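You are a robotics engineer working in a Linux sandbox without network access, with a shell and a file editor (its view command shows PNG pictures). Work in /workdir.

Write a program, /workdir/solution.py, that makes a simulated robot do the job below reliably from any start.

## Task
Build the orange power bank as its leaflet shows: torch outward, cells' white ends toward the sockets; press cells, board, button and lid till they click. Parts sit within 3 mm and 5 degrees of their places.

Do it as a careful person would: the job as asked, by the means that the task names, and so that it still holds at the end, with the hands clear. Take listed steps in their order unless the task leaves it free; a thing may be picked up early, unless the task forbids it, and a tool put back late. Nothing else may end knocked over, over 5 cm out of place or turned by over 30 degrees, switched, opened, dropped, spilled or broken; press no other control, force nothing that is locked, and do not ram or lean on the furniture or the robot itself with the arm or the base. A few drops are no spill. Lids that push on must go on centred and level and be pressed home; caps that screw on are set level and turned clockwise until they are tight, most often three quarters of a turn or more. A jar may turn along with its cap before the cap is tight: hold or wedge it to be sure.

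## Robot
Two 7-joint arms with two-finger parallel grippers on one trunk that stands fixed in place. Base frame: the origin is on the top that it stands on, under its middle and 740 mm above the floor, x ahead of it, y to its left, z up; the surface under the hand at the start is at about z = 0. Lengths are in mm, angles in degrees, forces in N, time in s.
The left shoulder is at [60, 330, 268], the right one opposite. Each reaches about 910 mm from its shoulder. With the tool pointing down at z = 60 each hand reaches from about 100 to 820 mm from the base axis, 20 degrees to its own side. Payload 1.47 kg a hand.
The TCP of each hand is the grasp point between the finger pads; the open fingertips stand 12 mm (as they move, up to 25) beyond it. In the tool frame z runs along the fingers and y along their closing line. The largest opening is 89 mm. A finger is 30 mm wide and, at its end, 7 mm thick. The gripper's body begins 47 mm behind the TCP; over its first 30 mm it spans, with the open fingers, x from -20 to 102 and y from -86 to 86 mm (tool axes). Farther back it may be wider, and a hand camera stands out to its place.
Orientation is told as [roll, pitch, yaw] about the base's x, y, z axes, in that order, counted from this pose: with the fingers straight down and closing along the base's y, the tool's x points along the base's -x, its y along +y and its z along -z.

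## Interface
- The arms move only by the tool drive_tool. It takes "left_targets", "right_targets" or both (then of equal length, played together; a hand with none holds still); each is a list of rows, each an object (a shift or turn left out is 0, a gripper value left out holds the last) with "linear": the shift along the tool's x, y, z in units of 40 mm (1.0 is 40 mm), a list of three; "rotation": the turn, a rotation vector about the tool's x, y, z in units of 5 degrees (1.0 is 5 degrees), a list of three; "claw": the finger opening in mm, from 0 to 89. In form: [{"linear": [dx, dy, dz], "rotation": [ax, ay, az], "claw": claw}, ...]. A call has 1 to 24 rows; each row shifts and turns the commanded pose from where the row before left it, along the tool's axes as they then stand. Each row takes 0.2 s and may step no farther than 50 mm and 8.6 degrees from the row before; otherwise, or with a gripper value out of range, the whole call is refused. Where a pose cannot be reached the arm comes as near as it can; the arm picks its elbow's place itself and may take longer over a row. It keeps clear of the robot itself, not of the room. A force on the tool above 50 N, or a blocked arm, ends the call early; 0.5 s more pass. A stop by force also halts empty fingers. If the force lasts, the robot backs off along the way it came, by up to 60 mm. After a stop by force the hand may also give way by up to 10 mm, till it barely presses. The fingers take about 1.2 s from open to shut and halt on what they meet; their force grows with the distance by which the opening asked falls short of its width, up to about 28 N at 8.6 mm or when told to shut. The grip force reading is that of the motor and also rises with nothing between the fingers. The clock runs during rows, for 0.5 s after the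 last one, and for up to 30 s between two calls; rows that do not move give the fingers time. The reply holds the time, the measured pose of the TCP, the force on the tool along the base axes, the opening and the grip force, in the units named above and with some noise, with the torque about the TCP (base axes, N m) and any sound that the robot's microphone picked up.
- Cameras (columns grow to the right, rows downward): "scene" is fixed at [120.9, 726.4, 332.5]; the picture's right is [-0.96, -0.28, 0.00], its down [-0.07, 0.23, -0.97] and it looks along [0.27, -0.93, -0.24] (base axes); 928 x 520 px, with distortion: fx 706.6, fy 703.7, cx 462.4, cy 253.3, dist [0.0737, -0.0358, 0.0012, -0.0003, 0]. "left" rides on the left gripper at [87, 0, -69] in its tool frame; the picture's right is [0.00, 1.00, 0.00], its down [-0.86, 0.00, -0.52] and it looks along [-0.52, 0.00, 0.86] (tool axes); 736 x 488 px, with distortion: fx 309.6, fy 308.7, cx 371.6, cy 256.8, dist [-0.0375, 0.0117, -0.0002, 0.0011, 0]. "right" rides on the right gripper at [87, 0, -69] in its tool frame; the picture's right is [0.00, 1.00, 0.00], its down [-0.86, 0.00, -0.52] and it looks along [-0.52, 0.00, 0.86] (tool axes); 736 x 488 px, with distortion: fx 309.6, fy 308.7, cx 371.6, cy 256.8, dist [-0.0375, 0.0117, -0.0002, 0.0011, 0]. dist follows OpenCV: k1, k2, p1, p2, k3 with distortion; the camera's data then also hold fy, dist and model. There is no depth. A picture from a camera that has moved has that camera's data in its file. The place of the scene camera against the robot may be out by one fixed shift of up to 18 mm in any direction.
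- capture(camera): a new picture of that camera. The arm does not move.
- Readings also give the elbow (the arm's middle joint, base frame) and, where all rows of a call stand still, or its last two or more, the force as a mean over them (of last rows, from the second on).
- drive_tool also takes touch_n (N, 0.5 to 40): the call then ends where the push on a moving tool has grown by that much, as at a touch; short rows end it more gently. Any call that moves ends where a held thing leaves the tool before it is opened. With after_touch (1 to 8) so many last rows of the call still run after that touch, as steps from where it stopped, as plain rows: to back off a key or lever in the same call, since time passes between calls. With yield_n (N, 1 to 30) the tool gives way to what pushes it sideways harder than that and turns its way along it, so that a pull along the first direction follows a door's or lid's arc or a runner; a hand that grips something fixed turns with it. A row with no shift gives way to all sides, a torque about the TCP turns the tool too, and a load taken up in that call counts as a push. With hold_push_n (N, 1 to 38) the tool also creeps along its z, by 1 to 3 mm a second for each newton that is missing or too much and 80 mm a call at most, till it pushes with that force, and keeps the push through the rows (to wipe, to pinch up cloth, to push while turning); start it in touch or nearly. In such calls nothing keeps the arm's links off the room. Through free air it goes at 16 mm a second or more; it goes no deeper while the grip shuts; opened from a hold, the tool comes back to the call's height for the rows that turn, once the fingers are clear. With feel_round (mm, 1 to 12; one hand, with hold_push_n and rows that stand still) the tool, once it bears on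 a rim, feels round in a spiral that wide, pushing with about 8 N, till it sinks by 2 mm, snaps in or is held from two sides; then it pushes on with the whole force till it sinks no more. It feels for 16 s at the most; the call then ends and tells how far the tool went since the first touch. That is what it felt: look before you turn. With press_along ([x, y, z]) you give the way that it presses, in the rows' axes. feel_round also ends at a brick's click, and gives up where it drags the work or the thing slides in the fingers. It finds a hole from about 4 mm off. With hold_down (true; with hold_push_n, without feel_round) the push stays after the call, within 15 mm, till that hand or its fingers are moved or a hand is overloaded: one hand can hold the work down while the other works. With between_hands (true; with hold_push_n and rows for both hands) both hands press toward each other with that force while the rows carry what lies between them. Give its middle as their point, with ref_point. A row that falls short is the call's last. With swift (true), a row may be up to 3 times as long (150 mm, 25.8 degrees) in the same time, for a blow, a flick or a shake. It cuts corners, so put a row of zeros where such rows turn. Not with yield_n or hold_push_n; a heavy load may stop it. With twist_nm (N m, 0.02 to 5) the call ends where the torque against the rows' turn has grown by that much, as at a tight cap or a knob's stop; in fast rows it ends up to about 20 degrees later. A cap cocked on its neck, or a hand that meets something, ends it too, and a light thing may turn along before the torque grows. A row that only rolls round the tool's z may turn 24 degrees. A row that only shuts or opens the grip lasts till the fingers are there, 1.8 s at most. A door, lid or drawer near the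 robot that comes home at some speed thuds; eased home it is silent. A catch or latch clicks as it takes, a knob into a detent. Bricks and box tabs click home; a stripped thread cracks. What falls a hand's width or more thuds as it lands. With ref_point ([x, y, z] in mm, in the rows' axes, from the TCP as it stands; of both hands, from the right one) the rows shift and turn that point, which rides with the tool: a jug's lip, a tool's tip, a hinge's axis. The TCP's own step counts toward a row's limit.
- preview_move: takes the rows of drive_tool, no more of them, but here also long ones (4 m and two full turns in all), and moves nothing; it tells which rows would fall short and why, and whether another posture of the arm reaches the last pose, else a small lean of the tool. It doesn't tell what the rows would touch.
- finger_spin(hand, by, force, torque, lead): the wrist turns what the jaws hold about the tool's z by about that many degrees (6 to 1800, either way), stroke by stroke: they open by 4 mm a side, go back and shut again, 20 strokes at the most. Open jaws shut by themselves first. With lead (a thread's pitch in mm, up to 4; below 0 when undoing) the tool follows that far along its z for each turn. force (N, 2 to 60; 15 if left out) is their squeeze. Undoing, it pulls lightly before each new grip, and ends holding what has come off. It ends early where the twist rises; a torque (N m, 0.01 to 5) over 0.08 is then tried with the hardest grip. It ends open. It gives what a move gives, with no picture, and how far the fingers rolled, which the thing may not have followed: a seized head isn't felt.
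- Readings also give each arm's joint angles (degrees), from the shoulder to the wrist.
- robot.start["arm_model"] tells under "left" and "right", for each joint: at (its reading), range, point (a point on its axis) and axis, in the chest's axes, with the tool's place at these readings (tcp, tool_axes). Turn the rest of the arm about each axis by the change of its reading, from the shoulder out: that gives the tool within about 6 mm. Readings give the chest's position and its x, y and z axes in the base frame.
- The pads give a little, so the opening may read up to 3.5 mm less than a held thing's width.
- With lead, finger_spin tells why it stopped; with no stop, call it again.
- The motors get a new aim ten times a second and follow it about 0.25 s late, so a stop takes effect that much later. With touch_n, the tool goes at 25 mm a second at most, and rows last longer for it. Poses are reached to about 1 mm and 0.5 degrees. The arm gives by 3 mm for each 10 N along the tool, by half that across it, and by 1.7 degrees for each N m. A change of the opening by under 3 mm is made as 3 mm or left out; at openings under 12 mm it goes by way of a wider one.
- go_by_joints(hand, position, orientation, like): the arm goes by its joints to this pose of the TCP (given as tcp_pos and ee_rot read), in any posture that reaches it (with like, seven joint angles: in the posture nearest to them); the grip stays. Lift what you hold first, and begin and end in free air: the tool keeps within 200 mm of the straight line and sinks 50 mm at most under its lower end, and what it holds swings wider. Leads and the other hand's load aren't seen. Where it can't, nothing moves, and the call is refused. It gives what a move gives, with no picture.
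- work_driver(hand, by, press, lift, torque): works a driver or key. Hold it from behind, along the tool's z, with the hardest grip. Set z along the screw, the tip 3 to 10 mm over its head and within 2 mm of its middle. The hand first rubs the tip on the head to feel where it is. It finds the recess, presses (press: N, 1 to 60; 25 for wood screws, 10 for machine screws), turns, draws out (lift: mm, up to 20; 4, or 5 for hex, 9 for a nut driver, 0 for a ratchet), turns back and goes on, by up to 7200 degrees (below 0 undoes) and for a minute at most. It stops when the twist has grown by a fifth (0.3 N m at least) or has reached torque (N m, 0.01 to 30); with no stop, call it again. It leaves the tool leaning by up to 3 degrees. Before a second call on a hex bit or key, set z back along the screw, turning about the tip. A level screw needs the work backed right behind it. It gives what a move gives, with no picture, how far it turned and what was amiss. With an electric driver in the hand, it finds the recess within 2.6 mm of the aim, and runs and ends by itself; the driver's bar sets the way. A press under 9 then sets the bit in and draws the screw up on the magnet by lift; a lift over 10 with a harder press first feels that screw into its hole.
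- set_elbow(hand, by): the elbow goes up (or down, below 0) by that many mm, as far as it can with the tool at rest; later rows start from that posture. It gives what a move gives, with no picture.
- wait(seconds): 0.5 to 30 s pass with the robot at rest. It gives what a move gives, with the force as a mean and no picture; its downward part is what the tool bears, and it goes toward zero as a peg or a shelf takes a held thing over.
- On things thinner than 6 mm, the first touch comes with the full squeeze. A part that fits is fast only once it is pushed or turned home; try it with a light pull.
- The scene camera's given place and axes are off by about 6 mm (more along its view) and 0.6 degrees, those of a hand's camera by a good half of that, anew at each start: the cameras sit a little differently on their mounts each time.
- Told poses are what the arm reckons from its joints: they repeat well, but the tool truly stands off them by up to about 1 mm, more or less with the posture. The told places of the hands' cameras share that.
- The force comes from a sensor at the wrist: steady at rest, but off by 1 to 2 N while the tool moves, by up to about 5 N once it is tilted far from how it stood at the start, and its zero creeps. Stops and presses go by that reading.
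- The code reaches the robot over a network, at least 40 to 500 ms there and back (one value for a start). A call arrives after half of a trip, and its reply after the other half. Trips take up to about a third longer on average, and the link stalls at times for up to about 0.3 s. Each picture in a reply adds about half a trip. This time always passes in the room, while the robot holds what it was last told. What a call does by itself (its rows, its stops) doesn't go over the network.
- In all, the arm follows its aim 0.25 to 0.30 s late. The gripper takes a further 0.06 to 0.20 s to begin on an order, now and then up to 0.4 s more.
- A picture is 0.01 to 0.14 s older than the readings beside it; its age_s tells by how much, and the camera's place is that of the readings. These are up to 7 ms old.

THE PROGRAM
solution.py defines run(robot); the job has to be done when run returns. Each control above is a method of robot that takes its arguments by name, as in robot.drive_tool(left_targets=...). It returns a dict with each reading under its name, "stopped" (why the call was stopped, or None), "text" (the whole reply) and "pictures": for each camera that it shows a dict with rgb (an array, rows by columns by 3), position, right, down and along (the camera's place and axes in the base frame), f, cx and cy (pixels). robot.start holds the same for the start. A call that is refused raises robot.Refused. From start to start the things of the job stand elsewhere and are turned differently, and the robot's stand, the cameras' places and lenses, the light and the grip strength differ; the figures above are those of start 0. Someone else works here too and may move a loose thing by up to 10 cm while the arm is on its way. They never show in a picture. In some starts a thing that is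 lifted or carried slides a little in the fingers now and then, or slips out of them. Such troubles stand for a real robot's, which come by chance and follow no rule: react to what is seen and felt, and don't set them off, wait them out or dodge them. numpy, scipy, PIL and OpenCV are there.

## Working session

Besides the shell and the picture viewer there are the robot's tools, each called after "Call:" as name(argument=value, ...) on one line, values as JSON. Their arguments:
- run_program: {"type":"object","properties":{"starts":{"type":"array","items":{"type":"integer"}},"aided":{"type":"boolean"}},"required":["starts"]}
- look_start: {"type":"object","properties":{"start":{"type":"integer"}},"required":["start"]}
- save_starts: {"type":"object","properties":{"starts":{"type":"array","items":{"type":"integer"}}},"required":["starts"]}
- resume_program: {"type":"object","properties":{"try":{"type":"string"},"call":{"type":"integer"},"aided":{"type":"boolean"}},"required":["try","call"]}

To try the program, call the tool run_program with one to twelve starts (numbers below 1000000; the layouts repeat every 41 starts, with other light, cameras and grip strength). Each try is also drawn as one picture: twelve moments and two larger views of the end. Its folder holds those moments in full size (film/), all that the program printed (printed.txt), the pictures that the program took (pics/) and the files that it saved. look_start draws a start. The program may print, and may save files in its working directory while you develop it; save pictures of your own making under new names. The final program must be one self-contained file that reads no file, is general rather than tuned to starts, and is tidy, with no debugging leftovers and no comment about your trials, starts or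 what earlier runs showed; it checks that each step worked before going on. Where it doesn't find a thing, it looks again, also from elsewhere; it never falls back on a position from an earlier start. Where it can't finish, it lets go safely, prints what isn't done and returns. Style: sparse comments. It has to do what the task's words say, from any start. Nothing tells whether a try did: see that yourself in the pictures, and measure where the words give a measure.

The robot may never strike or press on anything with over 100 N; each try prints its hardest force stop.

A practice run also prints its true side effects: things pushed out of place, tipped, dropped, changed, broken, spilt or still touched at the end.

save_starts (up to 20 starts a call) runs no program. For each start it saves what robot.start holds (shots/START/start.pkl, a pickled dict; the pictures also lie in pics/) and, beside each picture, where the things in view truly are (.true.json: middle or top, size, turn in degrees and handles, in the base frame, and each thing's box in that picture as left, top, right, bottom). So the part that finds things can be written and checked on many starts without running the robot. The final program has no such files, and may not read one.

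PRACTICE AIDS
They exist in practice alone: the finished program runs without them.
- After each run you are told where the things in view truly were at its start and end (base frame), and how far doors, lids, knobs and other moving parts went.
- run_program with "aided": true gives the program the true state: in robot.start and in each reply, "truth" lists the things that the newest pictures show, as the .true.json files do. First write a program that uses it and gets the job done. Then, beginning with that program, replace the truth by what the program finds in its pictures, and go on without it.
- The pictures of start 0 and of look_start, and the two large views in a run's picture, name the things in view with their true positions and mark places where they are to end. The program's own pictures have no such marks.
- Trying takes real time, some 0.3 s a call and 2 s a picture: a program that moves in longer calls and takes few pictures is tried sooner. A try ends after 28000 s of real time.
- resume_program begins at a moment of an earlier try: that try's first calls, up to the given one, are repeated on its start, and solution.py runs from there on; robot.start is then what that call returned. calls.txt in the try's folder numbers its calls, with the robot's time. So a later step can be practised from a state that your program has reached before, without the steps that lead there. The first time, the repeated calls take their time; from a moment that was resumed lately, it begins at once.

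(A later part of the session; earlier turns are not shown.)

```bash
cd /workdir && ls && wc src/*.py && cat mk.sh && cat src/a_kin.py src/b_arms.py
```

```text
__pycache__
dev
mk.sh
pics
runs
shots
solution.py
src
start0
   366   2235  14979 src/a_kin.py
   123    593   5563 src/b_arms.py
   279   1938  14388 src/c_see.py
   223   2012  13078 src/d_parts.py
   267   2067  16257 src/e_find.py
   693   4177  37807 src/f_job.py
  1951  13022 102072 total
cat src/a_kin.py src/b_arms.py src/c_see.py src/d_parts.py src/e_find.py src/f_job.py dev/dev.py $2 > solution.py
printf 'def run(robot):\n    %s\n' "$1" >> solution.py
python3 -m py_compile solution.py
import collections
import contextlib
import copy
import functools
import heapq
import itertools

import cv2
import numpy as np
from scipy import ndimage
from scipy.spatial.transform import Rotation

HANDS = ("left", "right")
UP = np.array([0.0, 0.0, 1.0])
TOOL_DOWN = np.diag([-1.0, 1.0, -1.0])


class Trouble(Exception):
    """A step did not work out."""


class Barred(Trouble):
    """The arm cannot get there in the way that was planned."""


class Missing(Trouble):
    """Things are not where they were last seen."""


class Stuck(Trouble):
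    """The part does not go in as it is held."""


class Slipped(Trouble):
    """What the hand held has left it."""

    def __init__(self, part, pose):
        super().__init__("the %s slipped out of the fingers" % part)
        self.part, self.pose = part, pose


# ---------------------------------------------------------------- geometry

def turn_about(axis, degrees):
    a = np.radians(degrees)
    i, j = (axis + 1) % 3, (axis + 2) % 3
    out = np.zeros(np.shape(a) + (3, 3))
    out[..., axis, axis] = 1
    out[..., i, i] = out[..., j, j] = np.cos(a)
    out[..., j, i] = np.sin(a)
    out[..., i, j] = -np.sin(a)
    return out


def frame(pos=(0, 0, 0), rot=None):
    out = np.eye(4)
    out[:3, 3] = pos
    if rot is not None:
        out[:3, :3] = rot
    return out


def flat(x, y, z=0.0, yaw=0.0):
    return frame((x, y, z), turn_about(2, yaw))


def down(x, y, z, yaw=0.0):
    return frame((x, y, z), turn_about(2, yaw) @ TOOL_DOWN)


def twist(v):
    return frame(v[:3], Rotation.from_rotvec(v[3:], degrees=True).as_matrix())


def untwist(T):
    return np.r_[T[:3, 3], Rotation.from_matrix(T[:3, :3]).as_rotvec(degrees=True)]


def inv(T):
    return frame(-T[:3, :3].T @ T[:3, 3], T[:3, :3].T)


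def apply(T, points):
    return np.asarray(points, float) @ T[:3, :3].T + T[:3, 3]


def raised(T, dz):
    return frame((0, 0, dz)) @ T


def yaw_of(T):
    return np.degrees(np.arctan2(T[1, 0], T[0, 0]))


def tilt_of(T):
    return np.degrees(np.arccos(np.clip(T[2, 2], -1, 1)))


def wrap(degrees, period=360.0):
    return (degrees + period / 2) % period - period / 2


def norm(v):
    return np.linalg.norm(v, axis=-1)


def unit(v):
    return v / (norm(v)[..., None] + 1e-12)


# ---------------------------------------------------------------- arm model

LIMITS = np.array([[-175, 175], [-116, 118], [-175, 175], [-3, 181], [-175, 175], [-95, 178], [-175, 175]], float)
SHOULDER = {"left": np.array([60.0, 330, 268]), "right": np.array([60.0, -330, 268])}
SIGNS = {"left": np.array([-1.0, 1, -1, 1, -1, 1, -1]), "right": np.ones(7)}
UPPER, FORE, WRIST = np.array([52.5, 0, 293]), np.array([-77.5, 0, 342.5]), np.array([-76, 0, 246.8])
FLANGE = np.diag([-1.0, -1.0, 1.0])
JOINT_WEIGHT = np.array([1.0, 1.0, 0.7, 0.7, 0.5, 0.5, 0.25])
PARKED = {"left": np.array([-25.0, -15, 0, 115, 0, 80, -100]), "right": np.array([85.0, 14, -90, 48, 0, 100, -90])}

# Capsules (link, end, end, radius) of the right arm; the left one is its mirror image.
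CAPSULES = [
    (0, (0, 0, -240), (0, 0, -130), 60), (0, (0, 0, -100), (0, 0, -90), 54), (1, (0, 0, -60), (0, 0, -5), 46), (1, (0, -5, 0), (0, 80, 0), 47),
    (2, (0, 82, 0), (0, 82, 110), 46), (2, (0, 60, 112), (0, 0, 112), 47), (2, (0, 0, 140), (0, 0, 170), 44),
    (3, (0, 0, 190), (30, 15, 260), 42), (3, (52, 15, 293), (52, -85, 293), 45),
    (4, (0, -85, 0), (-77, -85, 70), 43), (4, (-77, -60, 70), (-77, 0, 70), 42), (4, (-77, 0, 100), (-77, 0, 170), 40),
    (5, (0, 0, -150), (0, -55, -80), 36), (5, (0, -62, -50), (0, -62, 0), 36),
    (6, (0, -40, 0), (0, 0, 0), 38), (6, (-25, 0, 5), (-76, 0, -5), 41), (6, (-76, 0, 20), (-76, 0, 90), 40),
    (7, (0, -22, -125), (0, -22, -85), 35), (7, (0, 22, -125), (0, 22, -85), 35), (7, (0, -48, -75), (0, 48, -75), 22),
    (7, (87, 0, -72), (87, 0, -72), 21), (7, (40, 0, -112), (70, 0, -88), 10), (7, (-42, 0, -115), (-42, 0, -115), 24)]


def _balls():
    rows = []
    for link, a, b, radius in CAPSULES:
        count = 1 + int(np.ceil(norm(np.subtract(b, a)) / 32))
        rows += [(link, *p, radius) for p in np.linspace(a, b, count)]
    return np.array(rows)


BALLS = _balls()


def forward(hand, q):
    """Each link's rotation and origin; the last are the tool's."""
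    a = np.asarray(q, float) * SIGNS[hand]
    rots = [np.broadcast_to(np.eye(3), a.shape[:-1] + (3, 3))]
    for i in range(7):
        rots.append(rots[-1] @ turn_about(1 if i % 2 else 2, a[..., i]))
    rots[7] = rots[7] @ FLANGE
    shoulder = np.broadcast_to(SHOULDER[hand], a.shape[:-1] + (3,))
    elbow = shoulder + rots[3] @ UPPER
    wrist = elbow + rots[4] @ FORE
    return rots, [shoulder] * 4 + [elbow, wrist, wrist, wrist + rots[6] @ WRIST]


def tool_at(hand, q):
    rots, origins = forward(hand, q)
    return frame(origins[7], rots[7])


def postures(hand, T, step=2.0):
    """All joint sets that give the tool pose T, sampled along the last joint."""
    a7 = np.arange(-172, 172.1, step)
    R6 = T[:3, :3] @ FLANGE @ turn_about(2, -a7)
    reach = T[:3, 3] - R6 @ WRIST - SHOULDER[hand]
    c = (norm(reach) ** 2 - UPPER @ UPPER - FORE @ FORE) / (2 * norm(UPPER) * norm(FORE))
    ok = np.abs(c) < 1
    a7, R6, n = a7[ok], R6[ok], unit(reach[ok])
    a4 = np.degrees(np.arccos(c[ok]) + np.arctan2(UPPER[0], UPPER[2]) - np.arctan2(FORE[0], FORE[2]))
    bend = turn_about(1, a4)
    v = unit(UPPER + bend @ FORE)
    y = np.broadcast_to([0, 1.0, 0], v.shape)
    w = np.cross(v, y)
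    k = (R6[:, :, 1] * n).sum(1)
    e1 = R6[:, :, 1] - k[:, None] * n
    cos = -(bend[:, :, 2] * v).sum(1) * k / ((bend[:, :, 2] * w).sum(1) * (norm(e1) + 1e-9))
    e1 = unit(e1)
    found = []
    for side in (1, -1):
        swivel = cos[:, None] * e1 + side * np.sqrt(np.clip(1 - cos ** 2, 0, 1))[:, None] * np.cross(n, e1)
        R3 = np.stack([n, np.cross(swivel, n), swivel], 2) @ np.stack([v, y, w], 1)
        M = np.swapaxes(R3 @ bend, 1, 2) @ R6
        a5, a6 = np.degrees([np.arctan2(-M[:, 0, 1], M[:, 1, 1]), np.arctan2(-M[:, 2, 0], M[:, 2, 2])])
        for s in (1, -1):
            a1, a2, a3 = np.degrees([np.arctan2(s * R3[:, 1, 2], s * R3[:, 0, 2]), s * np.arccos(np.clip(R3[:, 2, 2], -1, 1)),
                                     np.arctan2(s * R3[:, 2, 1], -s * R3[:, 2, 0])])
            found.append(np.stack([a1, a2, a3, a4, a5, a6, a7], 1)[np.abs(cos) < 1] * SIGNS[hand])
    Q = np.vstack(found)
    return Q[((Q > LIMITS[:, 0] + 2) & (Q < LIMITS[:, 1] - 2)).all(1)]


def follow(hand, Q, T):
    """Joint sets after the least joint motion from Q to the tool pose T, and whether each got there."""
    Q = np.array(Q, float, ndmin=2)
    for _ in range(12):
        rots, origins = forward(hand, Q)
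        miss = np.c_[T[:3, 3] - origins[7],
                     200 * Rotation.from_matrix(T[:3, :3] @ np.swapaxes(rots[7], 1, 2)).as_rotvec()]
        if norm(miss).max() < 0.05:
            break
        axes = np.stack([rots[i + 1][:, :, 1 if i % 2 else 2] * SIGNS[hand][i] for i in range(7)], 1)
        levers = origins[7][:, None] - np.stack(origins[1:], 1)
        J = np.concatenate([np.cross(axes, levers), 200 * axes], 2)
        stride = miss * np.minimum(1, 50 / (norm(miss) + 1e-9))[:, None]
        Q += np.degrees(J @ np.linalg.solve(np.swapaxes(J, 1, 2) @ J + 25 * np.eye(6), stride[..., None]))[..., 0]
    return Q, (norm(miss) < 1) & ((Q > LIMITS[:, 0] + 1.5) & (Q < LIMITS[:, 1] - 1.5)).all(1)


def body(hand, Q, extra=()):
    """Centres of the arm's balls, their radii and links; extra balls (x, y, z, r) ride on the tool."""
    rots, origins = forward(hand, np.array(Q, float, ndmin=2))
    balls = BALLS * [1, 1, 1 if hand == "right" else -1, 1, 1]
    if len(extra):
        balls = np.vstack([balls, np.c_[np.full(len(extra), 7), extra]])
    links = balls[:, 0].astype(int)
    centres = np.concatenate([origins[i][:, None] + balls[links == i, 1:4] @ np.swapaxes(rots[i], 1, 2)
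                              for i in range(8)], 1)
    return centres, balls[:, 4], links


def finger_balls(opening):
    half = opening / 2
    balls = ((0, half + 22, -55, 20), (0, half + 10, -25, 17), (0, half + 4, -2, 12), (-9, half + 2, 17, 7), (9, half + 2, 17, 7))
    return [(x, s * y, z, r) for s in (-1, 1) for x, y, z, r in balls]


def gaps(a, ra, b, rb):
    square = (a ** 2).sum(-1)[..., :, None] + (b ** 2).sum(-1)[..., None, :] - 2 * a @ np.swapaxes(b, -1, -2)
    return np.sqrt(np.maximum(square, 0)) - ra[:, None] - rb


class Room:
    """The bench as the arms have to mind it, placed by the far right corner of the work mat."""

    MAST = np.array([(0, 0, z, 20 + z / 60) for z in range(120, 900, 30)] + [(0, 0, 25, 52), (0, 0, 62, 42), (0, 0, 900, 100)]
                    + [(x, y, 97, 15) for x in range(-100, 60, 26) for y in (-13, 13)], float)

    def __init__(self, corner):
        self.front, self.mat_right = corner
        self.wall = self.mat_right - 73
        self.left = self.mat_right + 690

    def clearance(self, hand, Q, other_q, extra=()):
        P, radii, links = body(hand, Q, extra)
        x, y, z = P[..., 0], P[..., 1], P[..., 2]
        leaflet = np.maximum(0.87 * (self.front + 14 - x) + 0.49 * z, z - 268)
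        neighbours = np.maximum(self.left - y, z - 70)
        room = np.minimum.reduce([y - self.wall, leaflet, self.front + 230 - x, neighbours]) - radii - 14 * (links < 6)
        arm = (links > 1) & (np.arange(len(links)) < len(BALLS))
        worst = np.minimum(room[:, links > 1].min(1), (z - radii - 12 * (links < 7))[:, arm].min(1) - 10)
        other = HANDS[hand == "left"]
        fixed, fixed_radii = self.MAST[:, :3], self.MAST[:, 3]
        if other_q is not None:
            O, other_radii, _ = body(other, other_q, finger_balls(89))
            fixed, fixed_radii = np.vstack([fixed, O[0]]), np.r_[fixed_radii, other_radii]
        moving = links > 1
        radii = radii + 7 * (links < 7) * moving
        worst = np.minimum(worst, gaps(P[:, moving], radii[moving], fixed, fixed_radii).min((1, 2)) - 2)
        near, far = links < 3, links > 4
        worst = np.minimum(worst, gaps(P[:, far], radii[far], P[:, near], radii[near]).min((1, 2)) - 3)
        near, far = (links == 3) | (links == 4), links == 7
        return np.minimum(worst, gaps(P[:, far], radii[far], P[:, near], radii[near]).min((1, 2)) + 7)


def strain(Q):
    """How awkward postures are: near limits, near singular, wrist turned over or elbow low."""
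    edge = np.minimum(Q - LIMITS[:, 0], LIMITS[:, 1] - Q)
    return (2 * np.clip(14 - edge, 0, None).sum(-1) + 2 * np.clip(30 - np.abs(Q[..., 5]), 0, None)
            + 2 * np.clip(45 - Q[..., 3], 0, None) + 0.25 * np.abs(Q[..., 4]) + 0.05 * np.abs(Q[..., 2])
            + 0.5 * np.clip(np.abs(Q[..., 1]) - 60, 0, None))


def choose_posture(room, hand, poses, other_q, extra=(), near=None, step=2.0):
    """Best (cost, joint sets) for a chain of poses, the later ones reached by straight rows."""
    Q = postures(hand, poses[0], step)
    if not len(Q):
        return np.inf, None
    chain, cost, alive = [], np.zeros(len(Q)), np.ones(len(Q), bool)
    if near is not None:
        cost += 0.12 * norm((Q - near) * JOINT_WEIGHT)
    for T in poses:
        if chain:
            Q, alive = follow(hand, Q, T)
        gap = room.clearance(hand, Q, other_q, extra)
        cost = cost + (strain(Q) + 0.06 * np.clip(45 - gap, 0, None) ** 2) / len(poses)
        alive &= gap > 5
        if not alive.any():
            return np.inf, None
        chain, cost, Q = [c[alive] for c in chain + [Q]], cost[alive], Q[alive]
    best = np.argmin(cost)
    return cost[best], [c[best] for c in chain]


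def lowest(hand, Q, extra):
    centres, radii, links = body(hand, Q, extra)
    return (centres[..., 2] - radii)[:, links == 7].min(1)


def find_way(room, hand, start, goal, other_q, extra, rng, barred=()):
    """Joint sets from start to goal, with clear joint-straight stretches between them."""
    ends = np.array([start, goal])
    end_gap = room.clearance(hand, ends, other_q, extra)
    floor = min(34, lowest(hand, ends, extra).min() - 3)

    def price(i, j):
        a, b = nodes[i], nodes[j]
        if any(norm(a - p) < 3 and norm(b - q) < 3 for p, q in barred):
            return np.inf
        Q = np.linspace(a, b, 3 + int(norm((b - a) * JOINT_WEIGHT) / 2))
        if lowest(hand, Q, extra).min() < floor:
            return np.inf
        away = norm((Q[:, None] - ends) * JOINT_WEIGHT)
        need = np.minimum(16, (end_gap - 2 + 0.25 * away).min(1))
        if (room.clearance(hand, Q, other_q, extra) < need).any():
            return np.inf
        return length[i, j] + 150 * max(0, forward(hand, Q)[0][7][:, 2, 2].max() + 0.9)

    nodes = list(ends)
    for spread in (0, 25, 45, 70, 100):
        if spread:
            for q in ends:
                for dz in (0.5 * spread, 2 * spread, 4 * spread):
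                    lifted, ok = follow(hand, q, raised(tool_at(hand, q), dz))
                    nodes += list(lifted[ok])
            mix = rng.uniform(0, 1, (1500, 7)) * 0.4 + rng.uniform(-0.1, 0.7, (1500, 1))
            Q = np.clip(start + mix * (goal - start) + rng.normal(0, spread * 0.5, (1500, 7)), LIMITS[:, 0] + 4, LIMITS[:, 1] - 4)
            rots, origins = forward(hand, Q)
            ok = (origins[7][:, 2] > 100) & (origins[7][:, 2] < 750) & (origins[7][:, 0] > -420)
            Q = Q[ok][np.argsort(rots[7][ok, 2, 2] + rng.uniform(0, spread / 100, ok.sum()))][:300]
            nodes += list(Q[room.clearance(hand, Q, other_q, extra) > 25][:70])
        N = np.array(nodes)
        length = norm((N[:, None] - N) * JOINT_WEIGHT) + 12
        done, heap, checks = {}, [(0.0, 0.0, 0, None, True)], 0
        while heap and 1 not in done and checks < 1500:
            _, cost, i, parent, checked = heapq.heappop(heap)
            if i in done:
                continue
            if not checked:
                checks += 1
                cost += price(parent, i) - length[parent, i]
                if np.isfinite(cost):
                    heapq.heappush(heap, (cost + 1.5 * length[i, 1] * (i != 1), cost, i, parent, True))
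                continue
            done[i] = parent
            for j in range(len(N)):
                if j not in done:
                    total = cost + length[i, j]
                    heapq.heappush(heap, (total + 1.5 * length[j, 1] * (j != 1), total, j, i, False))
        if 1 in done:
            way, i = [], 1
            while i is not None:
                way.append(N[i])
                i = done[i]
            return way[::-1]
    return None


def in_stretches(hand, a, b):
    """Splits a joint-straight move until the tool keeps near a straight line in each piece."""
    path = forward(hand, np.linspace(a, b, 13))[1][7]
    stray = norm(path - np.linspace(path[0], path[-1], 13)).max()
    if stray < 120 and path[:, 2].min() > min(path[0, 2], path[-1, 2]) - 25:
        return [b]
    return in_stretches(hand, a, (a + b) / 2) + in_stretches(hand, (a + b) / 2, b)



# ---------------------------------------------------------------- moving

def other(hand):
    return HANDS[hand == "left"]


class Arms:
    """Moves one hand at a time and keeps the newest readings."""

    def __init__(self, robot, room):
        self.robot, self.room = robot, room
        self.state = robot.start
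        self.rng = np.random.default_rng(0)
        self.aim = {hand: self.pose(hand) for hand in HANDS}
        self.load = None
        self.clicks = 0

    def pose(self, hand):
        rot = Rotation.from_euler("xyz", self.state[hand + "_ee_rot"], degrees=True).as_matrix()
        return frame(self.state[hand + "_tcp_pos"], rot @ TOOL_DOWN)

    def joints(self, hand):
        return np.array(self.state[hand + "_joint angles"], float)

    def width(self, hand):
        return self.state[hand + "_width"]

    def force(self, hand):
        return np.array(self.state[hand + "_ft_force"], float)

    def bulk(self, hand):
        return finger_balls(self.width(hand)) + (self.load.balls() if self.load and self.load.hand == hand else [])

    def read(self, reply):
        self.state = reply
        self.clicks += sum(line.count("snap") + line.count("click") for line in reply["text"].splitlines() if "heard" in line)
        if self.load and self.load.gone(self.width(self.load.hand), reply[self.load.hand + "_grasp_force"]):
            load, self.load = self.load, None
            self.aim[load.hand] = self.pose(load.hand)
            raise Slipped(load.thing.part, self.aim[load.hand] @ load.offset)

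    def drive(self, hand, rows, **options):
        """Plays rows; returns why they were stopped, if they were."""
        for i in range(0, len(rows), 24):
            self.read(self.robot.drive_tool(**{hand + "_targets": rows[i:i + 24]}, **options))
            if self.state["stopped"]:
                self.aim[hand] = self.pose(hand)
                break
            for row in rows[i:i + 24]:
                self.aim[hand] = self.aim[hand] @ twist(np.r_[40 * np.array(row.get("linear", (0, 0, 0))),
                                                              5 * np.array(row.get("rotation", (0, 0, 0)))])
        return self.state["stopped"]

    def rows(self, start, goal, stride):
        shift = goal[:3, 3] - start[:3, 3]
        turn = untwist(inv(start) @ goal)[3:]
        count = max(1, int(np.ceil(max(norm(shift) / stride, norm(turn) / 6))))
        axes = [start[:3, :3] @ twist(np.r_[0, 0, 0, turn * i / count])[:3, :3] for i in range(count)]
        return [{"linear": (shift @ R / count / 40).tolist(), "rotation": (turn / count / 5).tolist()} for R in axes]

    def line(self, hand, goal, stride=15.0, rest=0, **options):
        start = self.aim[hand]
        stopped = self.drive(hand, self.rows(start, goal, stride) + [{}] * rest, **options)
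        if stopped and "row's line" in self.state["text"]:
            way = unit(goal[:3, 3] - start[:3, 3])
            self.aim[hand] = frame(way * (way @ (self.pose(hand) - start)[:3, 3])) @ start
        return stopped

    def open_line(self, hand, goal):
        """Whether the arm can go straight to this pose, clear of the room and of the robot."""
        start, Q = self.pose(hand), self.joints(hand)
        step = untwist(inv(start) @ goal)
        for part in (0.34, 0.67, 1.0):
            Q, ok = follow(hand, Q, start @ twist(part * step))
            if not ok[0] or self.room.clearance(hand, Q, self.joints(other(hand)), self.bulk(hand))[0] < 1:
                return False
        return "short" not in self.robot.preview_move(**{hand + "_targets": self.rows(self.aim[hand], goal, 15.0)[:24]})["text"]

    def stray(self, hand, goal):
        """How far the tool stands beside a goal, along the tool's x and y."""
        return (((self.pose(hand) - goal)[:3, 3] * [1, 1, 0]) @ goal[:3, :3])[:2]

    def rise(self, hand):
        """Lifts a low hand straight up into free air."""
        lack = 45 - lowest(hand, self.joints(hand), self.bulk(hand))[0]
        if lack > 12:
            self.line(hand, raised(self.aim[hand], lack), 6)

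    def claw(self, hand, opening):
        if abs(self.width(hand) - opening) > 1.5:
            self.drive(hand, [{"claw": float(opening)}, {}, {}])

    def travel(self, hand, goal):
        """Goes to a set of joint angles through free air."""
        barred = []
        for _ in range(6):
            here = self.joints(hand)
            if np.abs(here - goal).max() < 1.5:
                return
            way = find_way(self.room, hand, here, goal, self.joints(other(hand)), self.bulk(hand), self.rng, barred)
            if way is None:
                break
            for a, b in zip(way, way[1:]):
                if not all(self.by_joints(hand, q) for q in in_stretches(hand, a, b)):
                    barred.append((a, b))
                    break
            else:
                return
        raise Barred("no clear way for the %s arm" % hand)

    def by_joints(self, hand, q, splits=3):
        T = tool_at(hand, q)
        angles = Rotation.from_matrix(T[:3, :3] @ TOOL_DOWN).as_euler("xyz", degrees=True)
        try:
            self.read(self.robot.go_by_joints(hand=hand, position=T[:3, 3].tolist(), orientation=angles.tolist(), like=q.tolist()))
        except self.robot.Refused:
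            return splits > 0 and all(self.by_joints(hand, p, splits - 1) for p in ((self.joints(hand) + q) / 2, q))
        self.aim[hand] = self.pose(hand) if self.state["stopped"] else T
        return not self.state["stopped"] and np.abs(self.joints(hand) - q).max() < 15
```

```bash
cd /workdir && cat src/d_parts.py
```

```text
# ---------------------------------------------------------------- parts (x runs from the torch to the sockets)

RIM, FLOOR, PEDESTAL = 11.35, 2.25, 9.1
SLOTS = {"torch plate": -90.45, "contact plate": -16.82, "socket plate": 90.45}
BAYS = (-53.05, 19.45)
LANE = 11.12
CELL_RADIUS, BUTTON_X, BOARD_X = 9.25, 63.07, 71.57
LEAN = 15  # of the hand, to lay a cell in beside its neighbour
STEEP = 57  # of the hand, to take a lying part so that it can be stood up
SIDES = (-1, 1)


def tip_of(opening):
    """How far the fingertips stand beyond the TCP."""
    return np.sqrt(55 ** 2 - (opening / 2 - 9) ** 2) - 30.04


FINGER_SEAT = twist(np.array([0.42, 0.05, -0.55, 0.06, -0.57, 0.02]))


@functools.lru_cache(40)
def finger_shape(opening):
    tip, half = tip_of(opening), opening / 2 + 0.15
    solids, links = [], []
    for s in SIDES:
        solids += [slab((tip - 38.3, tip - 0.3), (-15.1, 15.1), 4.1, (s * half, s * (half + 1.75)), 1, "black", 3),
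                   slab((tip - 40, tip), (-16, 16), 3.1, (s * (half + 1.75), s * (half + 6.75)), 1, "black", 3),
                   box((-7.6, 7.6), (s * (half + 6.75), s * (half + 13.85)), (tip - 10.65, tip - 60), "black")]
        links += [box((-20, 18.5), (s * (half + 3), s * (half + 30)), (tip - 38, tip - 80)),
                  box((-20, 18.5), (s * (half - 1), s * (half + 45)), (tip - 46, tip - 80))]
    return Shape(solids, 1.5, links)


def shell_shape():
    inner = (-20.75, 20.75)
    solids = [box((-94, 94), inner, (0, FLOOR)), box((55.05, 86.1), (-15, 15), (0, PEDESTAL))]
    for s in SIDES:
        solids += [box((-94, 94), (s * 20.75, s * 23.2), (0, RIM)), box((s * 92.2, s * 94), inner, (0, 5.2))]
        solids += [box((t * 92.2, t * 94), (s * 18.1, s * 20.75), (0, RIM)) for t in SIDES]
        y, z = s * 11.35, (1, FLOOR + 0.12)
        for plus, minus in ((-31, -77.15), (41.5, -4.65)):
            solids += [box((plus - 6.55, plus + 6.55), (y - 1.3, y + 1.3), z, "ink"),
                       box((plus - 1.3, plus + 1.3), (y - 6.55, y + 6.55), z, "ink"),
                       box((minus - 4.27, minus + 4.27), (y - 1.3, y + 1.3), z, "ink")]
    ribs = (((-88.7, -86.1), RIM), ((-20, -18.5), 10), ((-15.13, -13.6), 10), ((52.5, 55.05), RIM), ((86.1, 88.7), PEDESTAL))
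    solids += [box(x, inner, (0, top)) for x, top in ribs]
    solids += [box(x, (-1.5, 1.5), (0, RIM)) for x in ((-86.1, -20), (-13.6, 52.5))]
    tabs = [box(x, (s * 6, s * 16), (4, 16)) for x in ((-86.4, -85.6), (52.2, 53.2)) for s in SIDES]
    return Shape(solids, 2.5, tabs)


def lid_shape():
    solids = [box((-94, 94), (-23.2, 23.2), (12.6, 15)), drum(6.88, (14, 15.1), 2, "ink", (BUTTON_X, 0))]
    for s in SIDES:
        solids += [box((-94, 94), (s * 20.75, s * 23.2), (0, 12.6)), box((s * 92.2, s * 94), (-18.1, 18.1), (9, 12.6))]
        solids += [box((t * 92.2, t * 94), (s * 18.1, s * 20.75), (0, 12.6)) for t in SIDES]
    return Shape(solids, 2.0)


def plate_shape(paint):
    return Shape([Solid([(-20.27, 0), (20.27, 0), (20.27, 19.1), (18.37, 21), (-18.37, 21), (-20.27, 19.1)], -1.24, 1.24, 0, paint)], 1.0)


SHAPES = {
    "shell": shell_shape(), "lid": lid_shape(),
    "torch plate": plate_shape("white"), "contact plate": plate_shape("blue"), "socket plate": plate_shape("black"),
    "cell": Shape([drum(CELL_RADIUS, (-32, 21.2), 0, "green"), drum(CELL_RADIUS + 0.1, (21.2, 32), 0, "white")], 1.5),
    "board": Shape([box((-15.5, 13.6), (-19.5, 19.5), (0, 1.55), "red"), box((-12.05, -4.95), (-3.5, 3.5), (1, 3.6), "ink"),
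                    box((-12.9, -6.2), (9.15, 15.8), (1, 5.5), "ink")]
                   + [box((0.1, 15), (s * 2.46, s * 15.5), (1.5, 8.2), "ink") for s in SIDES], 1.0),
    "button": Shape([drum(6.1, (0, 13.5), 2, "yellow")], 1.5),
    "pad": Shape([box((-32, 32), (-19.5, 19.5), (0, 3), "grey")], 1.5),
    "cell rest": Shape([box((-30, 30), (-75, 75), (0, 4), "white")], 3.0),
    "plate rest": Shape([box((-52, 52), (-26, 26), (0, 4), "grey")]
                        + [box((x - 4, x + 4), (-23, 23), (0, 10), "grey") for x in (-38, 0, 38)], 3.0),
    "board rest": Shape([box((-24, 24), (-28, 28), (0, 3), "white"), box((-12, 12), (-15, 15), (0, 12.5), "white")], 3.0),
    "pad rest": Shape([box((-35, 35), (-52, 52), (0, 3), "white")]
                      + [box((-29, 29), (y - 14, y + 14), (0, 12.5), "white") for y in (-31, 31)], 3.0),
    "arm base": Shape([drum(65, (0, 14), 2, "white"), drum(54, (0, 300), 2, "white")], 50.0),
    "mast": Shape([drum(54, (0, 70), 2, "grey")], 50.0),
}

# A part that has fallen over is a kind of its own, with z up and the part's top toward x.
HALF_TURN = flat(0, 0, 0, 180)
PLATE_LAID = frame((-10.5, 0, 1.24), turn_about(1, 90))
Fallen = collections.namedtuple("Fallen", "part laid marks")
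FALLEN = {
    "lying torch plate": Fallen("torch plate", PLATE_LAID, [drum(6.3, (2, 2.6), 2, "ink", (3, 0)), drum(4.6, (2, 2.9), 2, "yellow", (3, 0))]),
    "prone torch plate": Fallen("torch plate", PLATE_LAID @ HALF_TURN, []),
    "lying contact plate": Fallen("contact plate", PLATE_LAID, [box((-2.3, 7.6), (s * 6.1, s * 16.1), (2, 2.6), "ink") for s in SIDES]),
    "lying socket plate": Fallen("socket plate", PLATE_LAID, [box((-2, 4.2), (s * 2.2, s * 15.7), (2, 2.6), "ink") for s in SIDES]),
    "lying button": Fallen("button", frame((-6.75, 0, 6.1), turn_about(1, 90)), []),
}
SHAPES.update((kind, Shape([solid.moved(f.laid) for solid in SHAPES[f.part].solids] + f.marks, 1.0)) for kind, f in FALLEN.items())
ROUND_TOPPED = Shape([drum(radius, span, 0, "yellow", (0, 6.1)) for radius, span in ((6.1, (-6.75, 5.6)), (5.1, (5.6, 6.75)))], 0.7)
ON_END = frame((0, 10.5, 20.27), turn_about(0, 90))


# ---------------------------------------------------------------- grasps

class Grasp:
    """The tool's pose in a part's frame. Those that are not direct serve only to bring a part to a better spot.

    With a probe, the fingers go up to that much deeper, till they touch what the part lies on."""

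    def __init__(self, width, tips, yaw, shift=0.0, lean=0.0, direct=True, price=0.0, probe=0.0, aside=0.0):
        corner = 12.5 * abs(np.sin(np.radians(lean)))
        self.tips = frame((shift, 0, tips + corner)) @ down(0, 0, 0, yaw) @ frame((aside, 0, 0), turn_about(1, lean))
        self.pose = self.tips @ frame((0, 0, -tip_of(width)))
        self.width, self.direct, self.probe = width, direct, probe
        self.price = price + abs(lean) + 0.04 * lean ** 2


def grasps_of(kind):
    ways, leans = (0, 180), (0, -12, 12, -24, 24)
    if kind in SLOTS:
        return [Grasp(2.5, 11 - abs(lean) / 20, yaw, 0, lean) for yaw in (-90, 90) for lean in leans]
    if kind == "lying button":
        return [Grasp(12.2, 2.8, 0, -4, STEEP)] + [Grasp(width, 2.5, yaw + way, 0, lean, False, abs(aside), 0, aside) for lean in leans
                                                   for width, yaw in ((12.2, 0), (13.5, 90)) for way in ways for aside in (0, -10, 10)]
    if kind in FALLEN:
        return ([Grasp(40.5, 3.5, 0, -1.5, STEEP, probe=4.5)]
                + [Grasp(width, 2.8, yaw + way, 0, lean, False, abs(aside), 4.5, aside + 12.5 * np.sign(lean))
                   for width, yaw, reach in ((40.5, 0, 6), (21, 90, 14)) for way in ways
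                   for lean in (0, -15, 15, -30, 30, 45) for aside in (0, -reach, reach)])
    if kind == "cell":
        return ([Grasp(18.5, -2.2, yaw, shift, 0, price=abs(shift)) for yaw in ways for shift in (0, -13, 13)]
                + [Grasp(18.5, -6, yaw, shift, lean, False, abs(shift)) for yaw in ways for shift in (0, -24, 24)
                   for lean in (0, -18, 18, -32, 32)]
                + [Grasp(64, -5, yaw, 0, lean, False, 10) for yaw in (-90, 90) for lean in (0, -25, 25)])
    if kind == "board":
        return ([Grasp(31, 3, yaw, -0.7, lean, lean == 0) for yaw in ways for lean in (0, -10, 10)]
                + [Grasp(31, 5, yaw, shift, 0, False, 20) for yaw in ways for shift in (-0.7, 11, 18)]
                + [Grasp(31, 2.5, yaw, 7.5, lean, False, 0, 0, 9 * np.sign(lean)) for yaw in ways for lean in (-20, 20, -32, 32)])
    if kind == "button":
        return ([Grasp(12.2, 5.5, yaw, 7.5) for yaw in ways]
                + [Grasp(12.2, 2.5, 0, 0, lean, False) for lean in (0, -18, 18, -32, 32, 45)])
    if kind == "pad":
        return ([Grasp(39, -3 - abs(lean) / 20, 0, 0, lean) for lean in leans]
                + [Grasp(39, 2.8, 0, shift, 0, True, 60 + abs(shift), 5) for shift in (0, -14, 14)]
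                + [Grasp(64, 2.8, 90, 0, 0, False, 80, 5)])
    return ([Grasp(46.4, 3, yaw, shift, lean, price=abs(shift)) for yaw in ways for shift in (0, -30, 30) for lean in leans]
            + [Grasp(46.4, 6, yaw, shift, 0, False, abs(shift)) for yaw in ways for shift in (0, -50, 50) if kind == "lid"])


POINTING = [Grasp(0, 0, yaw, 0, lean) for lean in (0, -12, 12, -24, 24) for yaw in (0, 180)]


def twins_of(kind):
    """Turns that leave a part looking the same, each with a price."""
    if kind == "cell":
        return [(frame(rot=turn_about(0, a)), 2 * abs(a)) for a in (0, -8, 8, -LEAN, LEAN)]
    turns = {"button": range(0, 360, 30), "pad": (0, 180)}.get(kind, (0,))
    return [(flat(0, 0, 0, a), 0) for a in turns]


class Thing:
    """A stray thing may lean on others."""

    def __init__(self, kind, pose, stray=False):
        self.kind, self.pose, self.stray, self.shape = kind, pose, stray, SHAPES[kind]
        self.part = FALLEN[kind].part if kind in FALLEN else kind

    def play(self, shift, height, turn):
        """How far off the pose may be, along and about its own axes."""
        half = np.ptp(self.shape.corners, axis=0) / 2
        lean = np.minimum(3 * height, 100 * height / half[[1, 0]]) if self.stray else (0, 4 * (self.kind in SLOTS) + (self.kind == "cell"))
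        spin = {"button": (0, 0, 0), "lying button": (0, 1, 1), "cell": (0, 1, 1)}.get(self.kind, (1, 1, 1))
        return np.r_[shift, shift, height, np.maximum(np.r_[lean, turn] * spin, 0.02)]

    def standing(self):
        """The turn that stands a fallen part up; a button drops onto its end from a little short of that."""
        return frame(rot=turn_about(1, -78 if self.part == "button" else -90)) @ frame((-FALLEN[self.kind].laid[0, 3], 0, 0))

    def put_at(self, pose):
        """The thing as it is after it has been let go in this pose."""
        if self.kind in FALLEN and tilt_of(pose) > 45:
            pose = pose @ FALLEN[self.kind].laid
            return Thing(self.part, flat(*pose[:2, 3], 0, np.degrees(np.arctan2(-pose[0, 1], pose[1, 1]))))
        return Thing(self.kind, pose)


FIXTURES = [Thing("mast", flat(0, 0))] + [Thing("arm base", flat(*SHOULDER[hand][:2])) for hand in HANDS]


class Load:
    """A part in a hand; the offset is its pose in the tool's frame."""

    def __init__(self, hand, thing, grasp, offset, width):
        self.hand, self.thing, self.grasp, self.offset, self.width = hand, thing, grasp, offset, width

    def balls(self):
        corners = self.thing.shape.corners
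        low, high = corners.min(0), corners.max(0)
        spots = [(x, y, low[2] + 4) for x in np.linspace(low[0] + 4, high[0] - 4, 4) for y in (low[1] + 4, high[1] - 4)]
        return [(*p, 5) for p in apply(self.offset, spots)]

    def gone(self, width, grip):
        return width < self.width - min(4, 0.5 * self.width) or (width < self.width - 0.7 and grip < 1)


STEPS = ([(kind, flat(x, 0, FLOOR)) for kind, x in SLOTS.items()]
         + [("cell", flat(x, s * LANE, FLOOR + CELL_RADIUS + 0.2)) for x in BAYS for s in SIDES]
         + [("board", flat(BOARD_X, 0, PEDESTAL)), ("button", flat(BUTTON_X, 0, PEDESTAL + 3.6))]
         + [("pad", flat(x, 0, FLOOR + 2 * CELL_RADIUS + 0.2)) for x in BAYS] + [("lid", flat(0, 0, RIM))])
MISTAKES = {"shell": [HALF_TURN], "cell": [flat(-10.8, 0, 0, 180)]}  # poses that look much alike from afar
RESTING = {"cell": CELL_RADIUS}
RACK = {"torch plate": flat(-38, 0, 4), "contact plate": flat(0, 0, 4), "socket plate": flat(38, 0, 4)}
PRESS_SPOTS = {"cell": [(x, 0, CELL_RADIUS) for x in (0, 0, 1, 12, -12)], "board": [(x, 0, 8.2) for x in (0, -8, 4)],
               "button": [(0, 0, 13.5)] * 2, "lid": [(x, 0, 15) for x in (0, -45, 35)]}

# entry: height over its seat at which a part meets the shell. proud: how far it may stand up when let go.
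# slide: the least shift in the fingers that the camera can tell. leeway: how far off it may lie before it is pressed.
Manner = collections.namedtuple("Manner", "entry proud slide leeway nudges")
ROUND_ABOUT = [(0, 0), (0, 0), (1.2, 0), (-1.2, 0), (0, 1.2), (0, -1.2), (2.4, 0), (-2.4, 0)]
ALONG_SLOT = [(0, 0), (0, 3), (0, -3), (0, 0), (0, 6), (0, -6)]
ALONG_BAY = [(0, 0), (1.3, 0), (-1.3, 0), (2.8, 0), (-2.8, 0), (0, 0)]
MANNERS = {kind: Manner(RIM - FLOOR + 2, 5, 3, 3, ALONG_SLOT) for kind in SLOTS}
MANNERS.update(cell=Manner(RIM - FLOOR, 5.5, 2, 4, ALONG_BAY), board=Manner(3.5, 3.3, 2.2, 2.2, ROUND_ABOUT),
               button=Manner(2, 3.5, 2.5, 2.3, ROUND_ABOUT), pad=Manner(1, 4, np.inf, 2, ROUND_ABOUT),
               lid=Manner(14.5, 2.6, 0.8, 2.5, ROUND_ABOUT))
```

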